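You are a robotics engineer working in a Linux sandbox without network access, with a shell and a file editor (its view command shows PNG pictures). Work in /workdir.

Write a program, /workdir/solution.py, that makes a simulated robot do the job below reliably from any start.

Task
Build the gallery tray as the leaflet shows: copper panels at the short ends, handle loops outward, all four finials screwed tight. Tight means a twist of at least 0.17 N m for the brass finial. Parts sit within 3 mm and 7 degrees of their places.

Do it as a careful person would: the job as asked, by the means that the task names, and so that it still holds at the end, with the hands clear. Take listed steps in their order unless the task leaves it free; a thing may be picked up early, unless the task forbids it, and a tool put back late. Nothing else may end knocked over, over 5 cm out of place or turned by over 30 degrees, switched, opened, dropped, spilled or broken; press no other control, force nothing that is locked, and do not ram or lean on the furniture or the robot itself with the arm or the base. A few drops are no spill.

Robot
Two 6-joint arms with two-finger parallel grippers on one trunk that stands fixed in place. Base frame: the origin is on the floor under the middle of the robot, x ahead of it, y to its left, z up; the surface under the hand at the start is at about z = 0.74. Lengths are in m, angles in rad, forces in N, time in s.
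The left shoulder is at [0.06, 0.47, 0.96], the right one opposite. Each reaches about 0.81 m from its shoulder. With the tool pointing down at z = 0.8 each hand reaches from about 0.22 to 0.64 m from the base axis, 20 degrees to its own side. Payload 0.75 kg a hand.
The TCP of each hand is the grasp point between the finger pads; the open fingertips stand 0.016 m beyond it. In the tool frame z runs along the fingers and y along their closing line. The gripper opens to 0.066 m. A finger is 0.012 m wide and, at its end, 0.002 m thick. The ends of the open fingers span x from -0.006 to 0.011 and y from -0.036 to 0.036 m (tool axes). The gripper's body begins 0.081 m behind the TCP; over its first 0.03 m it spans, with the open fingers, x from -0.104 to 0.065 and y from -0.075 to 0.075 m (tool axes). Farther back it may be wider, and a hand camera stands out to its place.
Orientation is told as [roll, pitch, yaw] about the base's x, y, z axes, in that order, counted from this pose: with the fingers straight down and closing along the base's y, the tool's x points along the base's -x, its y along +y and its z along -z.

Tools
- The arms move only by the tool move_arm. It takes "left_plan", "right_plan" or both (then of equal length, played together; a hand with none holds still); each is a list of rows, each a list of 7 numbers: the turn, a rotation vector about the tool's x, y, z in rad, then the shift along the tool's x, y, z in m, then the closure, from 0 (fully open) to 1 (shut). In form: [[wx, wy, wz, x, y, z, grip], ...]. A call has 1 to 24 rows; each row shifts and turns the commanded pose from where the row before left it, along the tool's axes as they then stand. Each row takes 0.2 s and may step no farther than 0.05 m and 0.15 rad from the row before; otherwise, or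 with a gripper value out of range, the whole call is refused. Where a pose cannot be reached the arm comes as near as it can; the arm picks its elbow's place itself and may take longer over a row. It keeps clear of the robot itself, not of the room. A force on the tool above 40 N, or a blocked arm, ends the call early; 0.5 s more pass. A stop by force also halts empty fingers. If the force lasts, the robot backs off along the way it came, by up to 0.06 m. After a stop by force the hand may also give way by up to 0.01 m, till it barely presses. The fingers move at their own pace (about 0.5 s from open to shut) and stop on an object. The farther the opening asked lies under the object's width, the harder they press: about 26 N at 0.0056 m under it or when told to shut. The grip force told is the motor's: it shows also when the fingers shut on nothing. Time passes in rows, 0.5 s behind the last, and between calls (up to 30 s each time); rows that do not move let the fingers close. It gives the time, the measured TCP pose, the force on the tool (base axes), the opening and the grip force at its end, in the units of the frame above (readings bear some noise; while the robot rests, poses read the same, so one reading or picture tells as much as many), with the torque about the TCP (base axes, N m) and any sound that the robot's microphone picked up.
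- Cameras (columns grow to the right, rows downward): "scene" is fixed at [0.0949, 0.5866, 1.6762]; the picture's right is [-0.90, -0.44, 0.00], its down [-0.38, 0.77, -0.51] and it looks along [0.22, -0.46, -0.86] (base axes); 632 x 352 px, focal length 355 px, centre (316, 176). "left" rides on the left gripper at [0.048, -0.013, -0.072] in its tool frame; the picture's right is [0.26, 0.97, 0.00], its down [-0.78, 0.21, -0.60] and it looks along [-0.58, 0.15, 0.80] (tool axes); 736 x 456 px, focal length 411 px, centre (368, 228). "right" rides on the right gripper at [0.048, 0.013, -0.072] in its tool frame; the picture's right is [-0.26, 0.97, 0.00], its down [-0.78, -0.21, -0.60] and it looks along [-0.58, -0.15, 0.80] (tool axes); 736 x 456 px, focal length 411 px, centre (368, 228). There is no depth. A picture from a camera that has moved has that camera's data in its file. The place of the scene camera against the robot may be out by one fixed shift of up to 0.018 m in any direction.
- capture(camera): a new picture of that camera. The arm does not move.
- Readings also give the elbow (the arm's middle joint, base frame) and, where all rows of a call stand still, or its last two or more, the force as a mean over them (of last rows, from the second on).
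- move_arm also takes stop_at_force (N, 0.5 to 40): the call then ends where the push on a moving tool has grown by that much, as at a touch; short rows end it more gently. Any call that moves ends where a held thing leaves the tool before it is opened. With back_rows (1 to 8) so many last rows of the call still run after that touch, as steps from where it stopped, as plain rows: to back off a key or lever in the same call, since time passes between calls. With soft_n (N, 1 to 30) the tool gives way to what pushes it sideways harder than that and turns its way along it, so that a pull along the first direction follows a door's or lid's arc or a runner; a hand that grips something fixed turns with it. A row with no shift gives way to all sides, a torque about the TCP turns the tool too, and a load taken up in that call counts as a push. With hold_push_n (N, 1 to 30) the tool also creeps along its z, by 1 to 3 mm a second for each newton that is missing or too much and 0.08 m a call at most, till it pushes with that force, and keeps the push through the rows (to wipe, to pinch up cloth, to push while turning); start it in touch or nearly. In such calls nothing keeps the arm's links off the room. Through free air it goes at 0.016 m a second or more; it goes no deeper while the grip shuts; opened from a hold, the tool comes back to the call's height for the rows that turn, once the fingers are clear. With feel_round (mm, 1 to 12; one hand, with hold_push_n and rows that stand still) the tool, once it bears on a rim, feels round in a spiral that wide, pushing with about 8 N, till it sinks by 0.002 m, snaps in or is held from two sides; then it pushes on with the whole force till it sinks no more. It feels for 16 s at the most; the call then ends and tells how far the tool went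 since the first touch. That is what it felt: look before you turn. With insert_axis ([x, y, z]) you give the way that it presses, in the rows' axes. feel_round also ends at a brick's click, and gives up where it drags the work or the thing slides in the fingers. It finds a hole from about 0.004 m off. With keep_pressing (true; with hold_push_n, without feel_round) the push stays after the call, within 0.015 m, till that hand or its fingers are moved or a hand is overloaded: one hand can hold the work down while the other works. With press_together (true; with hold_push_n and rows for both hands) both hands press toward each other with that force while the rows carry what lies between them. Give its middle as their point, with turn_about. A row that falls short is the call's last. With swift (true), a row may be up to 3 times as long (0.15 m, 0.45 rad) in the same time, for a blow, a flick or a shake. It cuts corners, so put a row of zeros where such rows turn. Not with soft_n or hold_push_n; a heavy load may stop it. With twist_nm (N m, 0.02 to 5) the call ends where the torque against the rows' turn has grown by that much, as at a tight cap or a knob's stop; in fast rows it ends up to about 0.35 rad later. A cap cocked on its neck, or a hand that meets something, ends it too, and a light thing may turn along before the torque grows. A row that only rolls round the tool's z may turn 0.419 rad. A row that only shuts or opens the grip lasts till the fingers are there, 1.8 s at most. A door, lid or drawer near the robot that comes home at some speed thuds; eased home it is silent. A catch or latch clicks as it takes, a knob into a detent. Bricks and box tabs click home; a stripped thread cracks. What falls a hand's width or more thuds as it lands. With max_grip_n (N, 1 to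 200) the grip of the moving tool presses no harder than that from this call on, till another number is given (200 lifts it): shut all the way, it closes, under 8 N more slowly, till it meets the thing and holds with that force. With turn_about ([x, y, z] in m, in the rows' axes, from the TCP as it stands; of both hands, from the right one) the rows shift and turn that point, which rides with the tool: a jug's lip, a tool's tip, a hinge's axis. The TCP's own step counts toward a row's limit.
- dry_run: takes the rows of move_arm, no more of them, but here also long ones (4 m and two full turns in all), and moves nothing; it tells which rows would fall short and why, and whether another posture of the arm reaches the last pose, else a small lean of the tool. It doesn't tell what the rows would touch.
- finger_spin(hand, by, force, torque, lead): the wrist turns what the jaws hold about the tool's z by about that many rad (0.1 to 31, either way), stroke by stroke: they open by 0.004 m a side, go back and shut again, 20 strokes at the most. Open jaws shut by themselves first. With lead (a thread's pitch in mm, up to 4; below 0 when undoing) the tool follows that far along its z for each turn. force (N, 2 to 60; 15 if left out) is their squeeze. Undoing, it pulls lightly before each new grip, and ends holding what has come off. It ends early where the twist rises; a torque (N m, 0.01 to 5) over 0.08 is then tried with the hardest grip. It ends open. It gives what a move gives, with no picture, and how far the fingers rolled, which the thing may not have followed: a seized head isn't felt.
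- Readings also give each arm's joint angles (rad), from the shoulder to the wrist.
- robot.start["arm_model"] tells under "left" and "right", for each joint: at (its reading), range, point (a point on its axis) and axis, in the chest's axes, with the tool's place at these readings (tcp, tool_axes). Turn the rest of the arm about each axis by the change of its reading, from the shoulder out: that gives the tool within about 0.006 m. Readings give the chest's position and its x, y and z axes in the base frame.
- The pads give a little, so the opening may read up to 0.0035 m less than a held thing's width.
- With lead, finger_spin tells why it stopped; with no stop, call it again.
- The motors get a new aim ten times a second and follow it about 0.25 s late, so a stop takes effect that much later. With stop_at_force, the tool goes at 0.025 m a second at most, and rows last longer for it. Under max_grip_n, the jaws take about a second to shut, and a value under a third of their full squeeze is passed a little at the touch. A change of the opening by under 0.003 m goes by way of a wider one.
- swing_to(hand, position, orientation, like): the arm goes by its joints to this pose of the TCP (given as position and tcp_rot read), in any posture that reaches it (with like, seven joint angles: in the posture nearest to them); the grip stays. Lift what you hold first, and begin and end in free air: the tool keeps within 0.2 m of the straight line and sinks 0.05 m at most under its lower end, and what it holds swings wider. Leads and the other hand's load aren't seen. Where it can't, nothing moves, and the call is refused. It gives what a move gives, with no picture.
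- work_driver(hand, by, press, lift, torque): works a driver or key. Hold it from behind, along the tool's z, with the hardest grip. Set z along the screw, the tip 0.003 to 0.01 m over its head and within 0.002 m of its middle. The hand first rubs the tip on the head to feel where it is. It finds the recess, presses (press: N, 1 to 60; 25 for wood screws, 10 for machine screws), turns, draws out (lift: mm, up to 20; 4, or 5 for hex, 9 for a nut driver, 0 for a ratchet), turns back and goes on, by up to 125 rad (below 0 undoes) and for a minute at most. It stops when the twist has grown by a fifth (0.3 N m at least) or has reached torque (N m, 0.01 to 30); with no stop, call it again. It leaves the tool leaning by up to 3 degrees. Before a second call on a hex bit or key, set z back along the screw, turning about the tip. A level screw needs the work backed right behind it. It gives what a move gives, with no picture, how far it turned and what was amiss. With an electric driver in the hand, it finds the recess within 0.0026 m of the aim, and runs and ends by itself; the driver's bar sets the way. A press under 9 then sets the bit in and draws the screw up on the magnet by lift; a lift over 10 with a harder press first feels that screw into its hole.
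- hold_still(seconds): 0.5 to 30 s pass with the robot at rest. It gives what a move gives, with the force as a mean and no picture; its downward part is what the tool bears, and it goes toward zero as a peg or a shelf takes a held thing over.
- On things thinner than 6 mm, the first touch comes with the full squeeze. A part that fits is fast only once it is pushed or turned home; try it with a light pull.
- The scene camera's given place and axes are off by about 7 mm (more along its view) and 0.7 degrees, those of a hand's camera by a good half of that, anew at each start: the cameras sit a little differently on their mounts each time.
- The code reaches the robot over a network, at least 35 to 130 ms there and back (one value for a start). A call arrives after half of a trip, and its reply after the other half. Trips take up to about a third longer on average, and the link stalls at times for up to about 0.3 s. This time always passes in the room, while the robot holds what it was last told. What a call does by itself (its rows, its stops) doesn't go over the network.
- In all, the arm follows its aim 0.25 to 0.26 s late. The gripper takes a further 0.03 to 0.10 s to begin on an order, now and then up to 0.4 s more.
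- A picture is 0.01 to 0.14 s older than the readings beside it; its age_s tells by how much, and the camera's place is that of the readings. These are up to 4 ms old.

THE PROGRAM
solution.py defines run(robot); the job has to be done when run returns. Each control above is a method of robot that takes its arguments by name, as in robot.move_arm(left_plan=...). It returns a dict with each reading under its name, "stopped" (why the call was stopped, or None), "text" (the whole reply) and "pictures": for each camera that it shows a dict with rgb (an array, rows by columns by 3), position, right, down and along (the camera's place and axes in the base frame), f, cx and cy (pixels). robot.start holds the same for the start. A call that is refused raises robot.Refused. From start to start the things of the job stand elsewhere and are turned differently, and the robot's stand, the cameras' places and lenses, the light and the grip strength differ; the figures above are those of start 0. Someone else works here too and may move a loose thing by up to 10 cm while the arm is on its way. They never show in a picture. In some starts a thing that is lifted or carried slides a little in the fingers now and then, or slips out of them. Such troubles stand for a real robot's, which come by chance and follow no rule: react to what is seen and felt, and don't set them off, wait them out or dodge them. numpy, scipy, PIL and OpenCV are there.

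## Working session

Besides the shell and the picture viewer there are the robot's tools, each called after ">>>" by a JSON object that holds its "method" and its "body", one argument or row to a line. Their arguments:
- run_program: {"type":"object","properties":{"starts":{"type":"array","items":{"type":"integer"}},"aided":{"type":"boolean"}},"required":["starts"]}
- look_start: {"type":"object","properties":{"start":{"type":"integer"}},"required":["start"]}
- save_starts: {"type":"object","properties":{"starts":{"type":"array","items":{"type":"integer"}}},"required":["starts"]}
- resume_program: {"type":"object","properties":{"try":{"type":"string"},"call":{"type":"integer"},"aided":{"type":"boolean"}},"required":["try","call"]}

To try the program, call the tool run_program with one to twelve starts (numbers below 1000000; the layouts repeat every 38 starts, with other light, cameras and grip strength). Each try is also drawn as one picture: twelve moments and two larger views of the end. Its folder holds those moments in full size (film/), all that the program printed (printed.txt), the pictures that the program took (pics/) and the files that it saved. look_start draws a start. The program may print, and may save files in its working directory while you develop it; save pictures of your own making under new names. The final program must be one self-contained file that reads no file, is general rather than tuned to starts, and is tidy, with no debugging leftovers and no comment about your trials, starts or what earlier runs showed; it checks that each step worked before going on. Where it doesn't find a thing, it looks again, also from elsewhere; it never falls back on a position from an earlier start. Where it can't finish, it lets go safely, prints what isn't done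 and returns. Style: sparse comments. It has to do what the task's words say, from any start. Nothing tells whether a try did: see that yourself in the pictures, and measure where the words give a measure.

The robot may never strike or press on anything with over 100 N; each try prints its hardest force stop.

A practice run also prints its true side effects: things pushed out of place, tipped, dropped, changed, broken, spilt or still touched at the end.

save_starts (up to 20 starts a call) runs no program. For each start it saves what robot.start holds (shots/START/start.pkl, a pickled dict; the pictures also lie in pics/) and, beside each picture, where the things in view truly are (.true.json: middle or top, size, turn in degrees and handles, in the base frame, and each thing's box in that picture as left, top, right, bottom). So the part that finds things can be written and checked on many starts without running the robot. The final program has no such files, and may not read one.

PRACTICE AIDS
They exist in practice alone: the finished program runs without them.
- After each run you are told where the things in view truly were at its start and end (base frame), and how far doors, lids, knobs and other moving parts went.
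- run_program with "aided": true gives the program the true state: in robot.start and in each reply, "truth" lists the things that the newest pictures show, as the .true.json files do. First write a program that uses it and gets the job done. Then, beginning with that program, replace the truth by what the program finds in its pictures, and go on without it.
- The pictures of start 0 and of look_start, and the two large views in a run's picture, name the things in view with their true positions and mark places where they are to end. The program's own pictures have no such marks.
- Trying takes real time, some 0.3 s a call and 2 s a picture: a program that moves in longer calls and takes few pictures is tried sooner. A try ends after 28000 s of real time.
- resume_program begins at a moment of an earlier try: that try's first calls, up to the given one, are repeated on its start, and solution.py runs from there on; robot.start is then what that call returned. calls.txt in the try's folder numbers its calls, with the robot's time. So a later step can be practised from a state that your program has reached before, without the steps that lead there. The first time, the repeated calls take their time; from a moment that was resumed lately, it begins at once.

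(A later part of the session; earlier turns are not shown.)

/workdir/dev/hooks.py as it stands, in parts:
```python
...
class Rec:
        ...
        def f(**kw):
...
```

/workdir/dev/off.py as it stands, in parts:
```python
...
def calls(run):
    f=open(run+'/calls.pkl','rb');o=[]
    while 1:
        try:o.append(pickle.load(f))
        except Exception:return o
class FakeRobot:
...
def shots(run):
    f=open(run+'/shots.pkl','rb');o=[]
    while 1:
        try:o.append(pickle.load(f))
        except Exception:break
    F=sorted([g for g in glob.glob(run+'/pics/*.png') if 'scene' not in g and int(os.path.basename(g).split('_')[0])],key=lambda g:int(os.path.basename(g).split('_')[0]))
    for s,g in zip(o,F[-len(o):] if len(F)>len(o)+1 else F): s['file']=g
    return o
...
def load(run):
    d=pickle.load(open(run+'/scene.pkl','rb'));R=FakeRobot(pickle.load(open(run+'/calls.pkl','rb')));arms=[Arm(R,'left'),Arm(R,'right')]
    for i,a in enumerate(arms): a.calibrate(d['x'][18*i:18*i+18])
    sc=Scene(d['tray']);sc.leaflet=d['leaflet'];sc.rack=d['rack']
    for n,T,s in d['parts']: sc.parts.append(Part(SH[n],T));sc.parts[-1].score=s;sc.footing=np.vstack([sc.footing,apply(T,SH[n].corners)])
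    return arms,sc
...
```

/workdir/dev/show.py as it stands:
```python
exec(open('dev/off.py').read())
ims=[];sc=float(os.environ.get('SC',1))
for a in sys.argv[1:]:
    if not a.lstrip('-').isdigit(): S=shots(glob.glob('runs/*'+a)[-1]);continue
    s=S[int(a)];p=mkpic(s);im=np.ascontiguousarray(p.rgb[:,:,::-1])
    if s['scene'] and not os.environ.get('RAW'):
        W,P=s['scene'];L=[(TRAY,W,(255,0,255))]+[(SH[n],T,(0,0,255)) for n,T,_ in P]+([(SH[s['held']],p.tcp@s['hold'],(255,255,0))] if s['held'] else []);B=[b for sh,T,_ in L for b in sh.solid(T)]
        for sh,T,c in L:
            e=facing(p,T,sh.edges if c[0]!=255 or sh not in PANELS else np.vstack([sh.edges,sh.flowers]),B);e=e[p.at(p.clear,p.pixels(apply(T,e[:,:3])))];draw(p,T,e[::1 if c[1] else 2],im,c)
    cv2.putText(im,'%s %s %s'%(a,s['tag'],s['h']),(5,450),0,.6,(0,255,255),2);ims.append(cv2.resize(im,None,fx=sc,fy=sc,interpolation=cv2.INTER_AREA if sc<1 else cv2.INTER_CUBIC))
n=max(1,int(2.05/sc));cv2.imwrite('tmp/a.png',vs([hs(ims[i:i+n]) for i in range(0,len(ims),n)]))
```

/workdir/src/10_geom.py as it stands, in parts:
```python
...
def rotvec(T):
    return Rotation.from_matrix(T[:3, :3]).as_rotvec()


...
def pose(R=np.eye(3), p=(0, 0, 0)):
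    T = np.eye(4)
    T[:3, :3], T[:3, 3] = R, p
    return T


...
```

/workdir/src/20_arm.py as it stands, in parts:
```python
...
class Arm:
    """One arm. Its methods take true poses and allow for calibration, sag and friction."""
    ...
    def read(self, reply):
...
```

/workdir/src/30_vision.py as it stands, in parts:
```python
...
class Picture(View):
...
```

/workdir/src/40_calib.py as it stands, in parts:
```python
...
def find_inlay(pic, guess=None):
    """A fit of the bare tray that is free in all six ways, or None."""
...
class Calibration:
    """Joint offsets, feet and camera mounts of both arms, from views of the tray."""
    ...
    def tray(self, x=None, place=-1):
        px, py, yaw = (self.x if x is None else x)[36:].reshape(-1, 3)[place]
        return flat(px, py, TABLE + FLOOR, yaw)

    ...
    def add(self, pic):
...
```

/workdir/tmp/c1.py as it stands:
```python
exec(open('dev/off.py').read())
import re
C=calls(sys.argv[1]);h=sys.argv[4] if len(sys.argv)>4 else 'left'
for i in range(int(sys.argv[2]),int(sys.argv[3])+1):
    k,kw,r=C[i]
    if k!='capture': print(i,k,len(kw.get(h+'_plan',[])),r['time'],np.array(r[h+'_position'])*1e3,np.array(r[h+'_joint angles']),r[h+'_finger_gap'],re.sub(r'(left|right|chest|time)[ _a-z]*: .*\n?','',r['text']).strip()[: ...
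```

```bash
cd /workdir; grep -v ease runs/015_start29/log.txt | awk -F'[][ ]' '$2>=301' | cut -c1-300 | head -40; echo ======; grep -v ease runs/015_start28/log.txt | grep -v "  part \|  load \|  tray " | cut -c1-200 | head -120
```

```text
fingers rolled: 8.063
fingers rolled: 8.378
fingers rolled: 12.008
fingers rolled: 0.698
stopped: the twist at the wrist rose to the torque asked for [-7.9 -1.1  4.7] [ 0.9  0.9  0.9  0.1  1.3 -0. ] 0.066
[301 724s p84]     load 31 0.5 [-3.  -9.2 -0.1 -0.1  0.1  0.2] [ 5.7  7.4 14.6  0.2  0.1  0.4]
[301 724s p84]     tray 289 0.895 [-0.9 -1.1  0.9 -0.2 -0.   0.4] [0.9 0.6 0.8 0.1 0.1 0.2]
[303 727s p84]     probe -5.77 [ 0.4 -0.2] [-3.5  3.5 16. ]
[304 808s p84]   reply finger_spin {'fingers rolled': 12.008, 'strokes': 7}
[304 808s p84]     spin time: 808.9
fingers rolled: 12.008
[305 808s p85]     tray 41 0.774 [ 0.   0.  -7.7  4.6  0.6  0.1] [1.  1.  2.1 0.2 0.1 0.5]
[305 808s p85]     finial 0.467 [0.6 0.  7. ]
[306 846s p85]   reply finger_spin {'stopped': 'the twist at the wrist rose to the torque asked for', 'fingers rolled': 6.545, 'strokes': 4}
[306 846s p85]     spin time: 846.1
fingers rolled: 6.545
stopped: the twist at the wrist rose to the torque asked for [ 4.4 -5.9  9.4] [-0.8  0.3  2.   0.   0.8  0.8] 0.0535
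[307 846s p86]     tray 309 0.849 [ -0.2  -0.8 -12.1   0.   -4.9   0.4] [0.9 0.7 0.5 0.1 0.1 0.2]
[307 846s p86]     finial 0.478 [0.6 0.  5.6]
======
[39 69s p17] calibrated 18 26.3 [ 407.7    9.1 1564.6] [-13.4  -3.4   7.6  29.7 -31.7 -19.3] [ -4.7  -0.3  -6.    0.8   4.  -27.2]
[86 132s p40] leaflet (array([682.7,   4.1]), np.float64(-6.0)) 21 {'post': 0, 'brass panel': 0, 'copper panel': 0, 'rail': 0, 'handle': 0, 'finial': 0}
[86 132s p40] MOVE rail 0.209 left [268.2  57.6 744.6] [345.2   9.5 788. ] 0 0 
[94 170s p42]     at grasp [ 0.1  2.7  0.4  1.  -0.3  0.7]
[95 171s p42]     gap 21.3 [-1.9  2.6  0.5  0.5 -0.7  0.9]
[103 181s p44]     probe -1.68 [ 0.7 -0.4] [-2.5  4.9 16.8]
[104 184s p44]     probe -1.84 [ 0.6 -0.5] [-1.7  3.3  8.8]
[105 187s p44]     probe -13.6 [ 0.6 -0.2] [ 3.  -4.9 -1.4]
[106 188s p44]     seated -0.396 [ 0.6 -0.4] [-0.3  0.9  5.2]
[110 193s p45] MOVE rail 7.71 left [590.6  10.4 744. ] [470.4   8.4 787.9] 45 -87 
[118 207s p47]     at grasp [ 2.1  1.8  2.9 -0.6  0.3 -0.1]
[119 208s p47]     gap 21 [-6.3 -8.2 -5.4 -0.7  1.6  0.2]
[127 217s p49]     probe -0.879 [ 0.3 -1.2] [-4.7  4.   9.6]
[128 220s p49]     probe -8.87 [ 0.5 -2.6] [ 1.2 -1.1 -1.5]
[129 222s p49]     seated 1.66 [-0.2 -2.5] [ 1.6 -1.6  1.8]
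[133 226s p50] MOVE handle 0.759 right [ 394.7 -229.5  751. ] [ 408.1 -116.2  787.8] -10 4 
[142 243s p52]     at grasp [-5.1 -4.5 -4.9 -0.1  0.9  0.6]
[143 244s p52]     gap 23.8 [-3.1 -4.4 -4.9 -0.2  0.7  0.7]
[151 253s p54]     probe -8.87 [-0.9  0.4] [-0.9 -0.2  3.5]
[152 254s p54]     seated 6.93 [0.1 2.4] [-6.4 -4.1 15.7]
[156 260s p55] MOVE handle 4.7 right [ 322.8 -408.9  751.1] [280. -30. 740.] 0 0 RELAY
[165 278s p57]     at grasp [ 2.6 -4.9 -1.1 -0.9  0.2  0.4]
[166 279s p57]     gap 23.8 [ 3.5 -0.8  1.9 -0.7  0.2  1.1]
[170 289s p58]     seated -0.831 [ 0.1 -2. ] [-2.6 -3.8  2.1]
[174 295s p59] MOVE handle 0.157 left [298.7 -30.  751. ] [407.3 134.3 788.4] 0 0 
[183 310s p61]     at grasp [ 1.6 -3.8 -2.1 -0.2 -0.9 -0. ]
[184 311s p61]     gap 23.8 [-0.4 -2.8 -0.  -0.1 -0.7  0.5]
[192 323s p63]     probe -9.66 [-0.6  0.6] [-0.2  1.2 -0.6]
[193 324s p63]     seated -1.24 [-0.3  0.1] [-0.1  0.4  1.7]
[197 328s p64] MOVE finial 1.42 right [ 557.5 -272.9  753.9] [ 470.3 -115.9  800.7] 0 0 
[206 341s p66]     at grasp [-2.7  1.5  0.9  0.4  0.1 -1.5]
[207 342s p66]     gap 21.7 [ 0.3  1.6  0.9  0.5 -0.2 -1. ]
[216 353s p68]     probe -6.31 [ 0.2 -0.2] [-1.6 -2.2 10.2]
[217 432s p68]   reply finger_spin {'fingers rolled': 12.008, 'strokes': 7}
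[217 432s p68]     spin time: 432.2
fingers rolled: 12.008
strokes: 7 [ 3.3  0.2 22. ] [ 0.7  0.8  1.1 -0.   1.3  0.2] 0.0661
[218 432s p69]     finial 0.5 [0.2 0.1 6.1]
[219 470s p69]   reply finger_spin {'stopped': 'the arm has no room for the strokes', 'fingers rolled': 2.496, 'strokes': 5}
[219 470s p69]     spin time: 470.3
fingers rolled: 2.496
strokes: 5
stopped: the arm has no room for the strokes [ 1.6  0.4 20.9] [ 0.7  0.8  1.1 -0.   1.2  2.9] 0.0231
[220 470s p70]     finial 0.408 [0.6 0.1 5.5]
[222 473s p70] MOVE finial 4.6 right [ 445.8 -348.1  753.9] [265.   0. 740.] 0 0 RELAY
[230 488s p72]     at grasp [-0.2 -0.3 -0.8  1.  -0.7  0.3]
[231 489s p72]     gap 21.3 [-4.3  1.6  6.2  1.4  0.   1.1]
[235 499s p73]     seated -0.361 [-1.7  0.1] [-0.5 -0.7  6. ]
[239 505s p74] MOVE finial 1.45 left [265.   0. 754.] [345.3 132.9 801.1] 0 0 
[248 520s p76]     at grasp [-0.2 -0.2  2.8 -1.2 -0.2 -1. ]
[249 521s p76]     gap 22.7 [-0.1 -0.2  0.8 -1.1 -0.2 -0.6]
[257 531s p78]     probe -6.52 [0.2 0.4] [-4.5  4.1 12.7]
[258 570s p78]   reply finger_spin {'fingers rolled': 12.008, 'strokes': 5}
[258 570s p78]     spin time: 570.6
fingers rolled: 12.008
strokes: 5 [-1.4  0.1 25.6] [-0.9  0.5  1.7 -0.   1.   1.7] 0.0357
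[259 570s p79]     finial 0.474 [0.  0.2 7.2]
[260 622s p79]   reply finger_spin {'fingers rolled': 12.008, 'strokes': 5}
[260 622s p79]     spin time: 622.7
fingers rolled: 12.008
strokes: 5 [-1.3  3.5 18.2] [-0.8  0.5  1.7 -0.1  1.   1.1] 0.0546
[261 622s p80]     finial 0.433 [-0.   0.1  5. ]
[262 670s p80]   reply finger_spin {'fingers rolled': 12.008, 'strokes': 6}
[262 670s p80]     spin time: 670.7
fingers rolled: 12.008
strokes: 6 [-0.3  1.4 17.9] [-0.8  0.5  1.7 -0.1  1.   0.5] 0.0347
[263 670s p81]     finial 0.413 [0.1 0.1 2.8]
[264 736s p81]   reply finger_spin {'fingers rolled': 11.519, 'strokes': 5}
[264 736s p81]     spin time: 736.0
fingers rolled: 11.519
strokes: 5 [-4.2  2.5 25.6] [-0.9  0.5  1.7 -0.1  1.   2.6] 0.0658
[265 736s p82]     finial 0.391 [-0.  -0.1  0.9]
[266 806s p82]   reply finger_spin {'stopped': 'the grip shut on nothing', 'fingers rolled': 6.283, 'strokes': 3}
[266 806s p82]     spin time: 806.7
fingers rolled: 6.283
strokes: 3
stopped: the grip shut on nothing [-2.3  1.4 16.9] [-0.9  0.5  1.7 -0.1  1.  -0.6] 0.0234
[267 806s p83]     finial 0.508 [ 0.3  0.2 -0.5]
```

```bash
cd /workdir; export OMP_NUM_THREADS=1; rm -f tmp/a.png; RAW=1 python3 dev/show.py 015_start29 69 70 71 72
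```

```text
(no output)
```

View /workdir/tmp/a.png

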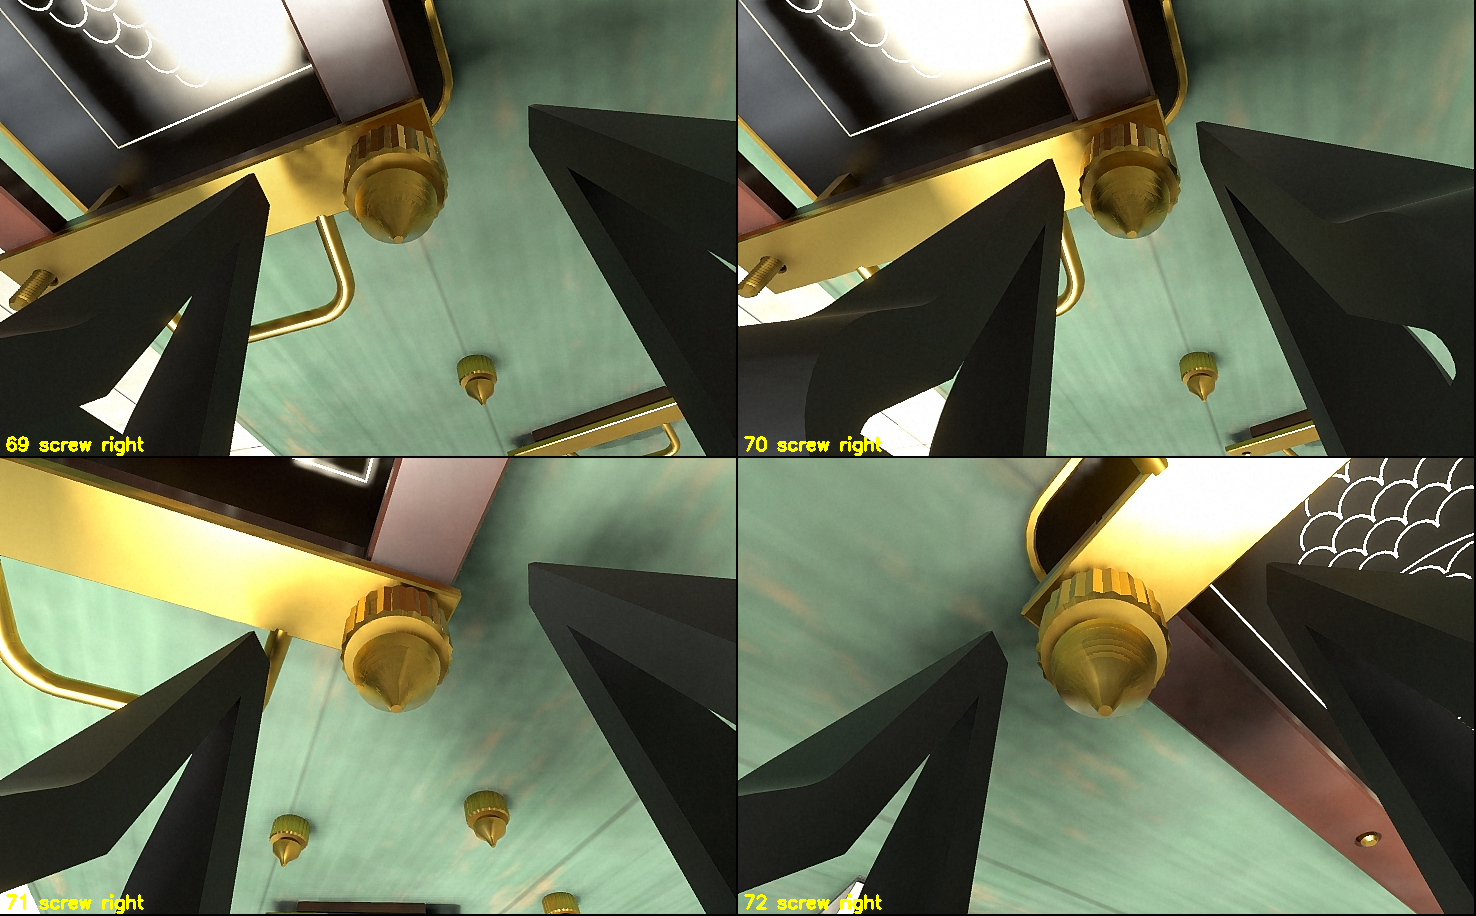

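```bash
cd /workdir; grep -v ease runs/015_start13/log.txt | cut -c1-170 | head -105
```

```text
[39 69s p17] calibrated 18 38 [ 417.4   -3.2 1564.7] [  8.4  -3.7  -0.9 -47.2  -5.3 -39.6] [-13.6   6.1   6.7  27.7   9.5   0.7]
[92 144s p42] leaflet (array([657.4,  76.8]), np.float64(2.0)) 23 {'post': 0, 'brass panel': 0, 'copper panel': 0, 'rail': 0, 'handle': 0, 'finial': 0}
[92 144s p42] MOVE post 0.355 left [606.2 489.8 759.9] [355.6 122.2 750. ] 0 0 
[94 177s p43]     part 83 0.619 0.92 [ 0.   0.  11.  -0.1  0.4 -0. ]
[98 181s p44]     part 72 0.537 0.92 [ 0.  -0.  13.6  0.3 -0.1 -0.2]
[100 184s p44]     at grasp [-0.2 -2.3  0.3 -0.   0.5 -0.6]
[101 185s p44]     gap 19.2 [-0.2 -2.2 -1.7  0.1  0.3 -0.3]
[104 191s p45]     load 65 0.765 [-0.3 11.2  3.9  0.  -0.4  0.1] [3.9 6.7 5.9 0.2 0.1 0.3]
[104 191s p45]     tray 544 0.91 [ 0.6  0.1  0.3 -0.2  0.1  0. ] [0.8 0.6 0.4 0.  0.1 0.2]
[107 193s p46]     load 72 0.828 [ 2.8  4.1 -1.8  0.2 -0.1 -0.2] [3.5 6.4 5.5 0.2 0.1 0.2]
[107 193s p46]     tray 539 0.904 [ 0.6  0.2 -0.   0.2 -0.2  0. ] [0.8 0.5 0.4 0.  0.  0.1]
[109 196s p46]     probe -11.1 [1.2 1.1] [ 0.1 -0.2  0.3]
[110 198s p46]   reply move_arm {'stopped': 'stopped in row 8 (left hand): the force on the tool passed its limit at 45 N (the readings are from after the stop); the comm
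[110 198s p46] TROUBLE stopped in row 8 (left hand): the force on the tool passed its limit at 45 N (the readings are from after the stop); the commanded pose is now the 
[111 200s p46]   reply move_arm {'stops so far': '1, the hardest at 45 N'}
[112 200s p46]   reply swing_to {'stops so far': '1, the hardest at 45 N'}
[113 204s p46]   reply move_arm {'stops so far': '1, the hardest at 45 N'}
[114 204s p47]     load 47 0.566 [ 9.5 30.5 -3.4 -0.7  0.2 -1.2] [4.3 7.6 7.  0.3 0.1 0.3]
[114 204s p47]     tray 0 0 [0. 0. 0. 0. 0. 0.] [ 1.   1.  15.   2.5  2.5  0.5]
[115 209s p47]   reply move_arm {'stops so far': '1, the hardest at 45 N'}
[115 209s p47]     seated -0.844 [-0.3  0.9] [0.1 0.1 3.5]
[116 210s p47]   reply move_arm {'stops so far': '1, the hardest at 45 N'}
[117 212s p47]   reply move_arm {'stops so far': '1, the hardest at 45 N'}
[118 214s p47]   reply move_arm {'stops so far': '1, the hardest at 45 N'}
[119 214s p48]     tray 0 0 [0. 0. 0. 0. 0. 0.] [ 1.   1.  15.   2.5  2.5  0.5]
[119 214s p48]     part 63 0.692 0.851 [-0.   0.  -7.4 -0.   1.1  0. ]
[119 214s p48] MOVE post 0.355 left [606.4 490.2 759.7] [355.7 122.2 750. ] 0 0 
[120 216s p48]   reply move_arm {'stops so far': '1, the hardest at 45 N'}
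[121 216s p49]     part 82 0.612 0.92 [-0.   0.   9.1  0.3  1.  -0. ]
[122 218s p49]   reply move_arm {'stops so far': '1, the hardest at 45 N'}
[123 219s p49]   reply move_arm {'stops so far': '1, the hardest at 45 N'}
[124 220s p49]   reply move_arm {'stops so far': '1, the hardest at 45 N'}
[125 220s p50]     part 72 0.537 0.92 [ 0.  -0.   4.6 -0.6 -0.   0.2]
[126 221s p50]   reply move_arm {'stops so far': '1, the hardest at 45 N'}
[127 222s p50]   reply move_arm {'stops so far': '1, the hardest at 45 N'}
[127 222s p50]     at grasp [-0.4  3.4 -3.5 -0.6  0.1  0.4]
[128 223s p50]   reply move_arm {'stops so far': '1, the hardest at 45 N'}
[128 223s p50]     gap 19.2 [-0.4  3.5 -4.6 -0.5 -0.   0.7]
[129 226s p50]   reply move_arm {'stops so far': '1, the hardest at 45 N'}
[130 230s p50]   reply move_arm {'stops so far': '1, the hardest at 45 N'}
[131 230s p51]     load 61 0.701 [ 2.1 12.7 -2.1 -0.6 -0.3  0.7] [4.4 7.3 6.  0.3 0.1 0.3]
[131 230s p51]     tray 539 0.9 [ 0.5  0.3 -0.1  0.   0.3  0. ] [0.8 0.6 0.4 0.  0.1 0.2]
[132 231s p51]   reply move_arm {'stops so far': '1, the hardest at 45 N'}
[133 232s p51]   reply move_arm {'stops so far': '1, the hardest at 45 N'}
[134 232s p52]     load 69 0.802 [ 1.1  3.7 -4.9  0.3 -0.1 -0.3] [3.6 6.4 5.9 0.2 0.1 0.2]
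[134 232s p52]     tray 539 0.912 [ 0.7  0.4 -0.  -0.2  0.   0. ] [0.8 0.5 0.4 0.  0.  0.1]
[135 233s p52]   reply move_arm {'stops so far': '1, the hardest at 45 N'}
[136 235s p52]   reply move_arm {'stops so far': '1, the hardest at 45 N'}
[136 235s p52]     probe -10.7 [1.4 1.2] [ 0.   0.  -0.3]
[137 237s p52]   reply move_arm {'stops so far': '1, the hardest at 45 N'}
[137 237s p52]     seated -0.0778 [0.9 1.4] [-2.5  2.1  6.8]
[138 238s p52]   reply move_arm {'stops so far': '1, the hardest at 45 N'}
[139 240s p52]   reply move_arm {'stops so far': '1, the hardest at 45 N'}
[140 241s p52]   reply move_arm {'stops so far': '1, the hardest at 45 N'}
[141 241s p53]     tray 1013 0.878 [ 1.2 -0.2 -0.1  0.   0.1  0.3] [0.7 0.6 0.4 0.1 0.1 0.2]
[141 241s p53]     part 104 0.832 0.92 [ 0.   0.  -9.1  0.1  0.1 -0. ]
[141 241s p53] MOVE post 0.347 left [442.4 175.6 760. ] [480.3 121.3 750.1] 0 0 
[142 245s p53]   reply move_arm {'stops so far': '1, the hardest at 45 N'}
[143 245s p54]     part 79 0.59 0.92 [  0.   -0.  -11.1  -0.   -0.   -0.1]
[144 247s p54]   reply move_arm {'stops so far': '1, the hardest at 45 N'}
[145 248s p54]   reply move_arm {'stops so far': '1, the hardest at 45 N'}
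[146 248s p54]   reply move_arm {'stops so far': '1, the hardest at 45 N'}
[147 248s p55]     part 85 0.634 0.92 [-0.   0.  11.7  0.   0.1 -0.1]
[148 250s p55]   reply move_arm {'stops so far': '1, the hardest at 45 N'}
[149 251s p55]   reply move_arm {'stops so far': '1, the hardest at 45 N'}
[149 251s p55]     at grasp [-1.6 -0.2 -3.1 -0.7  0.7  0.6]
[150 252s p55]   reply move_arm {'stops so far': '1, the hardest at 45 N'}
[150 252s p55]     gap 19.4 [-1.7 -0.2 -3.1 -0.5  0.7  1. ]
[151 255s p55]   reply move_arm {'stops so far': '1, the hardest at 45 N'}
[152 256s p55]   reply move_arm {'stops so far': '1, the hardest at 45 N'}
[153 256s p56]     load 56 0.651 [ 5.6 13.  -5.2  0.1 -0.3  0.4] [3.8 6.5 6.2 0.2 0.1 0.3]
[153 256s p56]     tray 207 0.95 [ 0.2  0.1 -0.7 -0.1 -0.5 -0.2] [1.  1.  1.1 0.1 0.1 0.2]
[154 258s p56]   reply move_arm {'stops so far': '1, the hardest at 45 N'}
[155 259s p56]   reply move_arm {'stops so far': '1, the hardest at 45 N'}
[156 260s p56]   reply move_arm {'stops so far': '1, the hardest at 45 N'}
[157 260s p57]     load 65 0.756 [-4.  32.8 -0.5 -0.1 -0.   3.2] [3.5 6.5 6.4 0.2 0.1 0.3]
[157 260s p57]     tray 103 0.851 [-0.   0.1  1.3  0.   0.1 -0. ] [1.  1.  1.4 0.1 0.2 0.4]
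[158 261s p57]   reply move_arm {'stops so far': '1, the hardest at 45 N'}
[159 263s p57]   reply move_arm {'stops so far': '1, the hardest at 45 N'}
[159 263s p57]     probe -9.4 [ 0.5 -0.5] [0.4 0.6 0.1]
[160 265s p57]   reply move_arm {'stops so far': '1, the hardest at 45 N'}
[160 265s p57]     seated 1.22 [ 1.7 -0.4] [-1.5  0.4  3.1]
[161 266s p57]   reply move_arm {'stops so far': '1, the hardest at 45 N'}
[162 268s p57]   reply move_arm {'stops so far': '1, the hardest at 45 N'}
[163 270s p57]   reply move_arm {'stops so far': '1, the hardest at 45 N'}
[164 270s p58]     tray 338 0.841 [ 0.1  0.2 -2.3 -0.3 -0.4 -0.2] [1.  0.9 0.8 0.1 0.1 0.2]
[164 270s p58]     part 87 0.725 0.779 [ 0.   0.  -1.2  0.2  0.   0. ]
[164 270s p58] MOVE post 0.486 left [351.  192.2 760. ] [355.1  -3.1 749.9] 0 0 
[165 273s p58]   reply move_arm {'stops so far': '1, the hardest at 45 N'}
[166 273s p59]     part 102 0.761 0.92 [-0.   0.  -1.7  0.3  0.2 -0.1]
[167 275s p59]   reply move_arm {'stops so far': '1, the hardest at 45 N'}
[168 276s p59]   reply move_arm {'stops so far': '1, the hardest at 45 N'}
[169 277s p59]   reply move_arm {'stops so far': '1, the hardest at 45 N'}
[170 277s p60]     part 85 0.634 0.92 [ 0.  -0.  11.4  0.3 -0.1 -0.3]
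[171 278s p60]   reply move_arm {'stops so far': '1, the hardest at 45 N'}
[172 280s p60]   reply move_arm {'stops so far': '1, the hardest at 45 N'}
[172 280s p60]     at grasp [-3.  -0.9  2.9 -0.6 -0.8  0.7]
[173 281s p60]   reply move_arm {'stops so far': '1, the hardest at 45 N'}
[173 281s p60]     gap 19.4 [-1.1 -0.8  2.9 -0.6 -0.7  0.8]
[174 283s p60]   reply move_arm {'stops so far': '1, the hardest at 45 N'}
[174 283s p60] TROUBLE the post is not in the fingers
[175 284s p60]   reply move_arm {'stops so far': '1, the hardest at 45 N'}
[176 286s p60]   reply move_arm {'stops so far': '1, the hardest at 45 N'}
[177 286s p61]     sighted 0.856 1 [355.9 122.2 750.1] 1
[178 289s p61]   reply move_arm {'stops so far': '1, the hardest at 45 N'}
```

```bash
cd /workdir; grep -v "ease\|stops so far': '1, the hardest at 45 N'}$" runs/015_start13/log.txt | awk -F'[][ ]' '$2>=174' | grep -v "  tray \|at grasp" | cut -c1-150 | head -70; grep -c . runs/015_start15/log.txt;  grep "TROUBLE\|MOVE\|seated\|reply" runs/015_start15/log.txt | cut -c1-150; cat runs/015_start20/log.txt; python3 tmp/c1.py runs/015_start13 172 176 | cut -c1-250
```

```text
[174 283s p60] TROUBLE the post is not in the fingers
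[177 286s p61]     sighted 0.856 1 [355.9 122.2 750.1] 1
[179 289s p62]     found 1.26 [314.7 226.4 749.8] -2.18e-08
[179 289s p62] MOVE post 0.573 left [287.7 292.7 760. ] [355.1  -3.1 749.9] 0 0 
[181 292s p63]     part 74 0.552 0.92 [-0.   0.  -0.8  0.2 -0.3 -0.1]
[185 296s p64]     part 79 0.59 0.92 [ 0.   0.   9.   0.1  0.1 -0.2]
[188 300s p64]     gap 19.2 [-1.6 -1.2 -2.6  0.9  0.6  0.6]
[191 306s p65]     load 67 0.798 [-3.4  9.6 -0.4 -0.1 -0.3  0.5] [3.8 6.7 6.5 0.2 0.1 0.3]
[194 309s p66]     load 67 0.779 [ 0.8  0.2  0.1  0.1 -0.  -0.1] [3.9 6.5 6.3 0.2 0.1 0.3]
[196 311s p66]     probe -2.35 [1.5 0.2] [-3.7  4.7 12.1]
[197 315s p66]     probe -2.32 [ 1.3 -0.2] [ 0.9 -1.3  6.2]
[198 318s p66]     probe -13.2 [1.1 0.2] [ 3.4 -6.2 -2.3]
[199 319s p66]     seated -0.0687 [0.7 0.8] [-2.5  2.4  3.1]
[203 324s p67]     part 101 0.962 0.92 [ -0.    0.  -12.4  -0.3   0.   -0. ]
[203 324s p67] MOVE post 1.59 left [654.9 378.3 759.9] [480.1  -4.1 750.1] 30 -3 
[205 328s p68]     part 86 0.642 0.92 [ -0.    0.  -10.7  -0.    0.1  -0.1]
[209 332s p69]     part none
[209 332s p69]     NOT SEEN CLOSE
[212 336s p69]     gap 19.4 [ 0.4 -3.3  1.1 -0.7  0.9  0.1]
[215 341s p70]     load 73 0.745 [-2.4  6.9 -9.9 -0.1 -0.4  0.8] [3.7 5.2 4.2 0.2 0.1 0.3]
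[218 344s p71]     load 67 0.684 [-3.3 -0.9 -5.   0.   0.  -0. ] [4.5 5.3 4.9 0.2 0.1 0.3]
[220 347s p71]     probe -10.5 [0.7 0.6] [0.5 0.4 0.1]
[221 349s p71]     seated -0.532 [0.4 0.7] [-3.1  3.1  3. ]
[225 354s p72]     part 107 0.843 0.92 [ -0.    0.  -13.6   0.1  -0.2  -0.1]
[225 354s p72] MOVE post 2.09 left [334.6 337.7 760. ] [ 353.7 -127.9  750.4] -30 9 
[227 358s p73]     part none
[227 358s p73] TROUBLE a post is not where it was
[227 358s p73] MOVE brass panel 0.172 left [489.1 363.5 771.4] [355.3  59.6 750.4] 0 0 
[229 360s p74]     part 128 0.8 0.955 [-0.   0.  -2.5  0.2  0.4 -0.1]
[233 364s p75]     part 77 0.621 0.935 [-0.  -0.   1.3 -2.5 -0.5  0.3]
[236 368s p75]     gap 2.2 [ 0.7 -2.7 -1.5 -0.7  0.6  0.4]
[239 373s p76]     load 67 0.588 [ -1.9  66.2 -11.4  -1.   -0.1   4.3] [ 2.4 13.1  3.   0.3  0.1  0.7]
[242 376s p77]     load 73 0.608 [ 2.6  2.  -2.5 -0.3  0.2  1.1] [ 2.4 13.2  2.9  0.3  0.1  0.7]
[244 379s p77]     probe -9.83 [ 0.3 -0.9] [-0.6 -0.4  0.9]
[245 380s p77]     seated 17.2 [ 3.9 -3.1] [-7.9 11.8 26.1]
[249 385s p78]     part none
[249 385s p78] MOVE brass panel 0.547 left [499.4 435.3 771.4] [480.3  58.6 750.2] 10 -16 
[251 389s p79]     part 150 0.833 0.955 [-0.   0.  -0.7 -0.4 -0.7 -0.2]
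[255 392s p80]     part 115 0.846 0.94 [-0.   0.  -0.6 -1.6  0.1  0.2]
[258 397s p80]     gap 2.2 [-1.4 -4.3  1.4  0.4  0.4  0.3]
[261 402s p81]     load 65 0.575 [-0.2 11.2 -7.2 -1.2 -0.3  2.4] [2.4 6.3 3.4 0.2 0.1 0.6]
[264 405s p82]     load 73 0.629 [  2.4 -11.9  -0.3  -0.5   0.2   0.9] [2.2 7.3 3.3 0.2 0.1 0.6]
[266 408s p82]     probe -10.1 [1.3 0.8] [-0.5 -0.3  0.5]
[267 409s p82]     seated -2.24 [1.8 0.7] [-0.3 -0.8 -0.2]
[271 413s p83]     part 129 0.884 0.945 [-0.  -0.   0.8  0.3  0.8  0.1]
[271 413s p83] MOVE brass panel 0.816 left [485.2 328.1 771.5] [354.8 -65.4 750.6] 20 -1 
[273 417s p84]     part 143 0.856 0.955 [-0.   0.   2.  -1.2 -0.3 -0.1]
[277 421s p85]     part 102 0.903 0.935 [-0.  -0.  -0.5 -1.2 -0.3  0. ]
[280 425s p85]     gap 2.2 [ 0.  -3.8  0.8 -0.4  0.6  0.5]
[283 430s p86]     load 87 0.731 [-2.5 -7.7 -3.5 -1.2 -0.5  0.5] [2.3 7.5 2.6 0.2 0.1 0.5]
[286 433s p87]     load 85 0.685 [ 1.   3.9 -1.7  0.2  0.  -0. ] [2.3 7.3 2.6 0.2 0.1 0.4]
[288 436s p87]     probe -11.2 [-0.1  1. ] [ 0.   1.  -0.4]
[289 438s p87]     seated -0.286 [1.  0.2] [-0.6 -0.3  0.9]
[293 442s p88]     part 121 0.846 0.94 [ 0.   0.  -0.9 -0.6  0.2 -0.1]
[293 442s p88] MOVE brass panel 4.18 left [472.4 256.9 771.5] [417.3  -3.3 750.2] -20 7 RELAY
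[295 446s p89]     part 137 0.846 0.955 [ 0.  -0.   1.2  1.5 -0.  -0.2]
[299 450s p90]     part 81 0.609 0.94 [-0.  -0.  -1.5 -1.2 -0.1 -0. ]
[302 455s p90]     gap 2.2 [ 1.3  2.3 -1.3 -0.3  0.6 -0.7]
[306 463s p91]     load 70 0.56 [  1.9 -34.8  -0.6   0.1  -0.    3. ] [ 2.5 19.5  3.2  0.4  0.1  1. ]
[309 466s p92]     load 80 0.615 [ 2.5  8.1  2.5 -0.5  0.1  1.6] [ 2.4 14.2  2.8  0.4  0.1  0.9]
[311 469s p92]     probe -5.14 [ 0.9 -1.4] [0.9 0.2 4.3]
[312 470s p92]     seated 17 [ 6.2 -1.3] [-6.4  8.4 18.8]
[316 474s p93]     part 109 0.661 0.892 [ 0.   0.1 47.  -0.4  4.   0.1]
[316 474s p93] MOVE brass panel 0.504 right [417.5  -3.1 769.5] [479.5 -66.2 750.1] 10 -16 
[320 486s p94]     part none
[320 486s p94] TROUBLE a brass panel is not where it was
[322 489s p95]     sighted 0.628 1 [703.9 107.5 741.5] -7.35e-06
[325 497s p96]     sighted 0.746 0.78 [371.9  33.7 750.8] 2.41e-09
[329 504s p98]     sighted 0.738 1 [ 412.7 -110.6  751.3] -1.81e-08
[332 512s p99]     found 1.02 [ 735.  -104.9  741.5] 7.11e-09
272
[94 154s p43] MOVE post 0.386 left [460.8 555.8 760. ] [494.7 185.3 750. ] 0 0 
[113 208s p47]     seated -1.21 [0.1 0. ] [-0.9  1.2  0.7]
[117 212s p48] MOVE post 0.464 left [371.6 559.3 760.2] [369.9 196.9 750.5] -10 4 
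[135 238s p52]     seated 0.171 [0.1 0. ] [-0.3 -0.4  6.5]
[139 242s p53] MOVE post 0.498 left [282.7 521.9 760. ] [358.5  72.6 750. ] -10 4 
[157 269s p57]     seated 1.72 [ 1.2 -0.4] [-3.1  4.   4.7]
[161 273s p58] MOVE post 0.616 left [602.5 290.4 760. ] [483.2  60.7 750.3] 10 -1 
[181 304s p62]     seated -0.0889 [-0.5 -0.2] [-1.3  0.9  1.9]
[185 308s p63] MOVE post 0.778 left [639.1 521.4 759.9] [347.4 -52.2 750.5] 10 -1 
[203 336s p67]     seated 4.84 [ 1.2 -1.8] [-0.1 -1.7  2.7]
[207 340s p68] MOVE post 3.51 left [605.5 241.4 760. ] [471.7 -63.5 751. ] 45 -7 
[247 403s p75] TROUBLE the post does not go in
[250 411s p76]     seated 2.44 [3.9 0.7] [-5.3  1.1  5.8]
[254 416s p77] MOVE post 3.51 left [605.7 240.9 759.9] [472.1 -63.2 750.5] 45 -7 
[277 454s p82]     seated 0.371 [ 1.8 -0. ] [-5.8  7.4  3.4]
[281 459s p83] MOVE brass panel 0.165 left [477.5 343.7 771.4] [353.4  10.7 751.1] 0 0 
[299 485s p87]     seated 0.0379 [ 0.7 -0.1] [ 0.6 -0.2  9.6]
[303 490s p88] MOVE brass panel 0.182 left [477.2 379.8 771.4] [489.1 123.1 750.3] 0 0 
[321 516s p92]     seated 1.2 [1.3 0. ] [0.  0.6 5.4]
[325 520s p93] MOVE brass panel 0.202 left [479.4 451.9 771.4] [364.8 134.7 750.4] 0 0 
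[343 546s p97]     seated 1.53 [ 0.9 -0.3] [-0.9  1.9  5.2]
[347 551s p98] MOVE brass panel 1.61 left [475.9 271.7 771.4] [477.2  -1.1 750.4] 20 -16 
[366 580s p102]     seated 0.0698 [ 0.5 -0.1] [ 0.6 -1.5  2.7]
[370 584s p103] MOVE copper panel 0.178 left [480.  415.8 771.5] [432.6 191.3 750.8] 0 0 
[389 611s p107]     seated 17.1 [ 6.4 -5.1] [-4.4  3.5 26. ]
[393 617s p108] MOVE copper panel 2.54 left [477.2 307.8 771.5] [409.7 -57.9 750. ] 30 -3 
[396 624s p109] TROUBLE a copper panel is not where it was
[400 634s p111] MOVE copper panel 2.56 left [475.9 308.4 771.3] [409.7 -57.9 750. ] 30 -3 
[403 643s p112] TROUBLE a copper panel is not where it was
[407 652s p114] MOVE copper panel 2.57 left [476.1 308.1 771.2] [409.7 -57.9 750. ] 30 -3 
[410 661s p115] TROUBLE a copper panel is not where it was
172 move_arm 5 280.2 [352.4 192.9 773.9] [ 0.78  0.51  0.    1.88 -0.06  0.76 -0.49] 0.0355 left joints allow a turn about the tool's z of: [2.443, -3.491]
stops so far: 1, the hardest at 45 N
173 move_arm 1 281.2 [352.5 192.9 773.8] [ 0.78  0.51  0.    1.88 -0.06  0.76 -0.5 ] 0.0194 left joints allow a turn about the tool's z of: [2.443, -3.491]
stops so far: 1, the hardest at 45 N
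174 move_arm 9 283.6 [353.5 193.6 879.1] [ 0.78  0.3   0.    1.8  -0.05  1.05 -0.5 ] 0.0 left joints allow a turn about the tool's z of: [2.443, -3.491]
stops so far: 1, the hardest at 45 N
175 move_arm 1 284.6 [353.5 193.6 879.4] [ 0.78  0.3   0.    1.8  -0.05  1.05 -0.5 ] 0.036 left joints allow a turn about the tool's z of: [2.443, -3.491]
stops so far: 1, the hardest at 45 N
176 move_arm 4 286.1 [302.  219.8 953.3] [ 0.83  0.02  0.    1.91 -0.05  1.21  0.01] 0.066 left joints allow a turn about the tool's z of: [2.967, -2.967]
stops so far: 1, the hardest at 45 N
```

```bash
cd /workdir; export OMP_NUM_THREADS=1; rm -f tmp/a.png; SC=0.66 python3 dev/show.py 015_start13 69 73 015_start15 109 73 015_start0 92 015_start20 9 10 11 12
```

```text
(no output)
```

View /workdir/tmp/a.png

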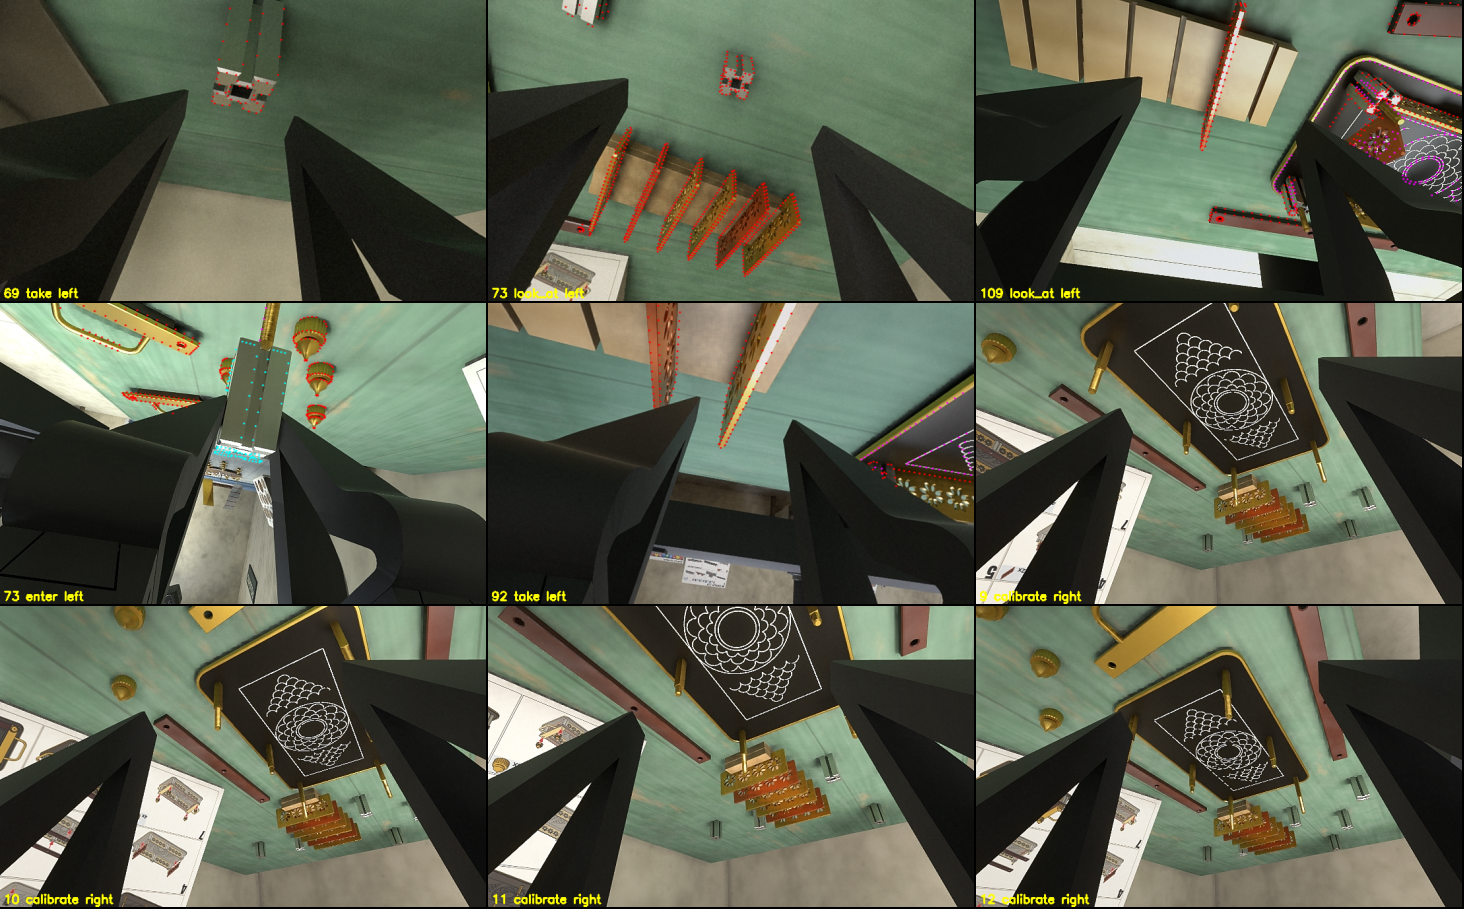

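```bash
cd /workdir; export OMP_NUM_THREADS=1; cat > tmp/k1.py <<'E'
exec(open('dev/off.py').read())
run=sys.argv[1];R=FakeRobot(pickle.load(open(run+'/calls.pkl','rb')));arms=[Arm(R,'left'),Arm(R,'right')];c=Calibration(arms)
_s=c.solve
def sv(v,x):
    x,cost=_s(v,x);print('    solve',round(cost,1),x[36:]*1e3);return x,cost
c.solve=sv
for i,s in enumerate(shots(run)[:18]):
    a=arms[s['h']=='right'];a.q=s['q'];a.gap=s['gap'];p=Picture(dict(rgb=cv2.imread(s['file'])[:,:,::-1].copy()),a)
    t=time.time();f=find_inlay(p,c.tray() if c.views else None)
    print(i,s['h'],f and (f.count,round(f.match,2),f.pose[:3,3]*1e3,rotvec(f.pose)),round(time.time()-t,1));print('  ',c.add(p),c.x[:6]*1e3,c.x[18:24]*1e3)
E
python3 tmp/k1.py runs/015_start20
```

```text
0 left (448, 0.85, array([406.71,  19.14, 739.95]), array([ 0.04, -0.03,  1.49])) 0.2
    solve 0.9 [ 414.68    3.76 1520.91]
   True [  0.    -0.56  -4.48 -34.07 -34.61  -5.81] [0. 0. 0. 0. 0. 0.]
1 left (481, 0.88, array([415.38,   5.08, 749.7 ]), array([ 0.  , -0.01,  1.52])) 0.0
    solve 4.6 [ 415.56    3.27 1518.67]
   True [  0.    -4.46  -0.33 -30.7  -45.44  -4.56] [0. 0. 0. 0. 0. 0.]
2 left (471, 0.97, array([415.14,   2.59, 750.04]), array([-0.01,  0.  ,  1.51])) 0.0
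    solve 9.9 [ 416.47    2.62 1507.86]
   True [ -0.     4.89  -6.43 -30.35 -43.65   4.56] [0. 0. 0. 0. 0. 0.]
3 left (468, 0.85, array([416.07,   2.51, 749.87]), array([-0.  ,  0.  ,  1.51])) 0.0
    solve 13.4 [ 416.09    3.21 1510.26]
   True [ -0.     0.01  -1.76 -32.12 -46.36   2.16] [0. 0. 0. 0. 0. 0.]
4 left (404, 0.81, array([416.56,   2.54, 750.29]), array([-0.  ,  0.  ,  1.51])) 0.0
    solve 16.3 [ 415.96    3.18 1510.36]
   True [ -0.02  -1.77  -0.63 -32.24 -46.31   1.96] [0. 0. 0. 0. 0. 0.]
5 left (484, 0.93, array([415.85,   2.6 , 750.51]), array([-0.  ,  0.  ,  1.51])) 0.0
    solve 22.7 [ 416.24    3.06 1510.19]
   True [ -0.07  -0.9   -2.43 -30.98 -46.07   1.43] [0. 0. 0. 0. 0. 0.]
6 left (471, 0.86, array([416.35,   2.95, 749.95]), array([-0.  ,  0.  ,  1.51])) 0.0
    solve 27.2 [ 416.27    3.15 1510.16]
   True [  0.02   0.43  -2.23 -31.01 -46.51   1.78] [0. 0. 0. 0. 0. 0.]
7 left (492, 0.95, array([416.26,   3.15, 750.04]), array([-0.  , -0.  ,  1.51])) 0.0
    solve 29.1 [ 416.27    3.1  1510.05]
   True [  0.     0.89  -2.11 -30.95 -46.77   1.76] [0. 0. 0. 0. 0. 0.]
8 left (468, 0.97, array([416.31,   3.22, 749.78]), array([0.  , 0.  , 1.51])) 0.0
    solve 30.9 [ 416.27    3.15 1510.05]
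   True [  0.     0.68  -2.03 -30.9  -46.72   1.68] [0. 0. 0. 0. 0. 0.]
9 right None 1.0
   False [  0.     0.68  -2.03 -30.9  -46.72   1.68] [0. 0. 0. 0. 0. 0.]
10 right None 1.1
   False [  0.     0.68  -2.03 -30.9  -46.72   1.68] [0. 0. 0. 0. 0. 0.]
11 right None 1.0
   False [  0.     0.68  -2.03 -30.9  -46.72   1.68] [0. 0. 0. 0. 0. 0.]
12 right None 1.1
   False [  0.     0.68  -2.03 -30.9  -46.72   1.68] [0. 0. 0. 0. 0. 0.]
13 right None 1.0
   False [  0.     0.68  -2.03 -30.9  -46.72   1.68] [0. 0. 0. 0. 0. 0.]
14 right None 1.0
   False [  0.     0.68  -2.03 -30.9  -46.72   1.68] [0. 0. 0. 0. 0. 0.]
15 right None 1.0
   False [  0.     0.68  -2.03 -30.9  -46.72   1.68] [0. 0. 0. 0. 0. 0.]
```

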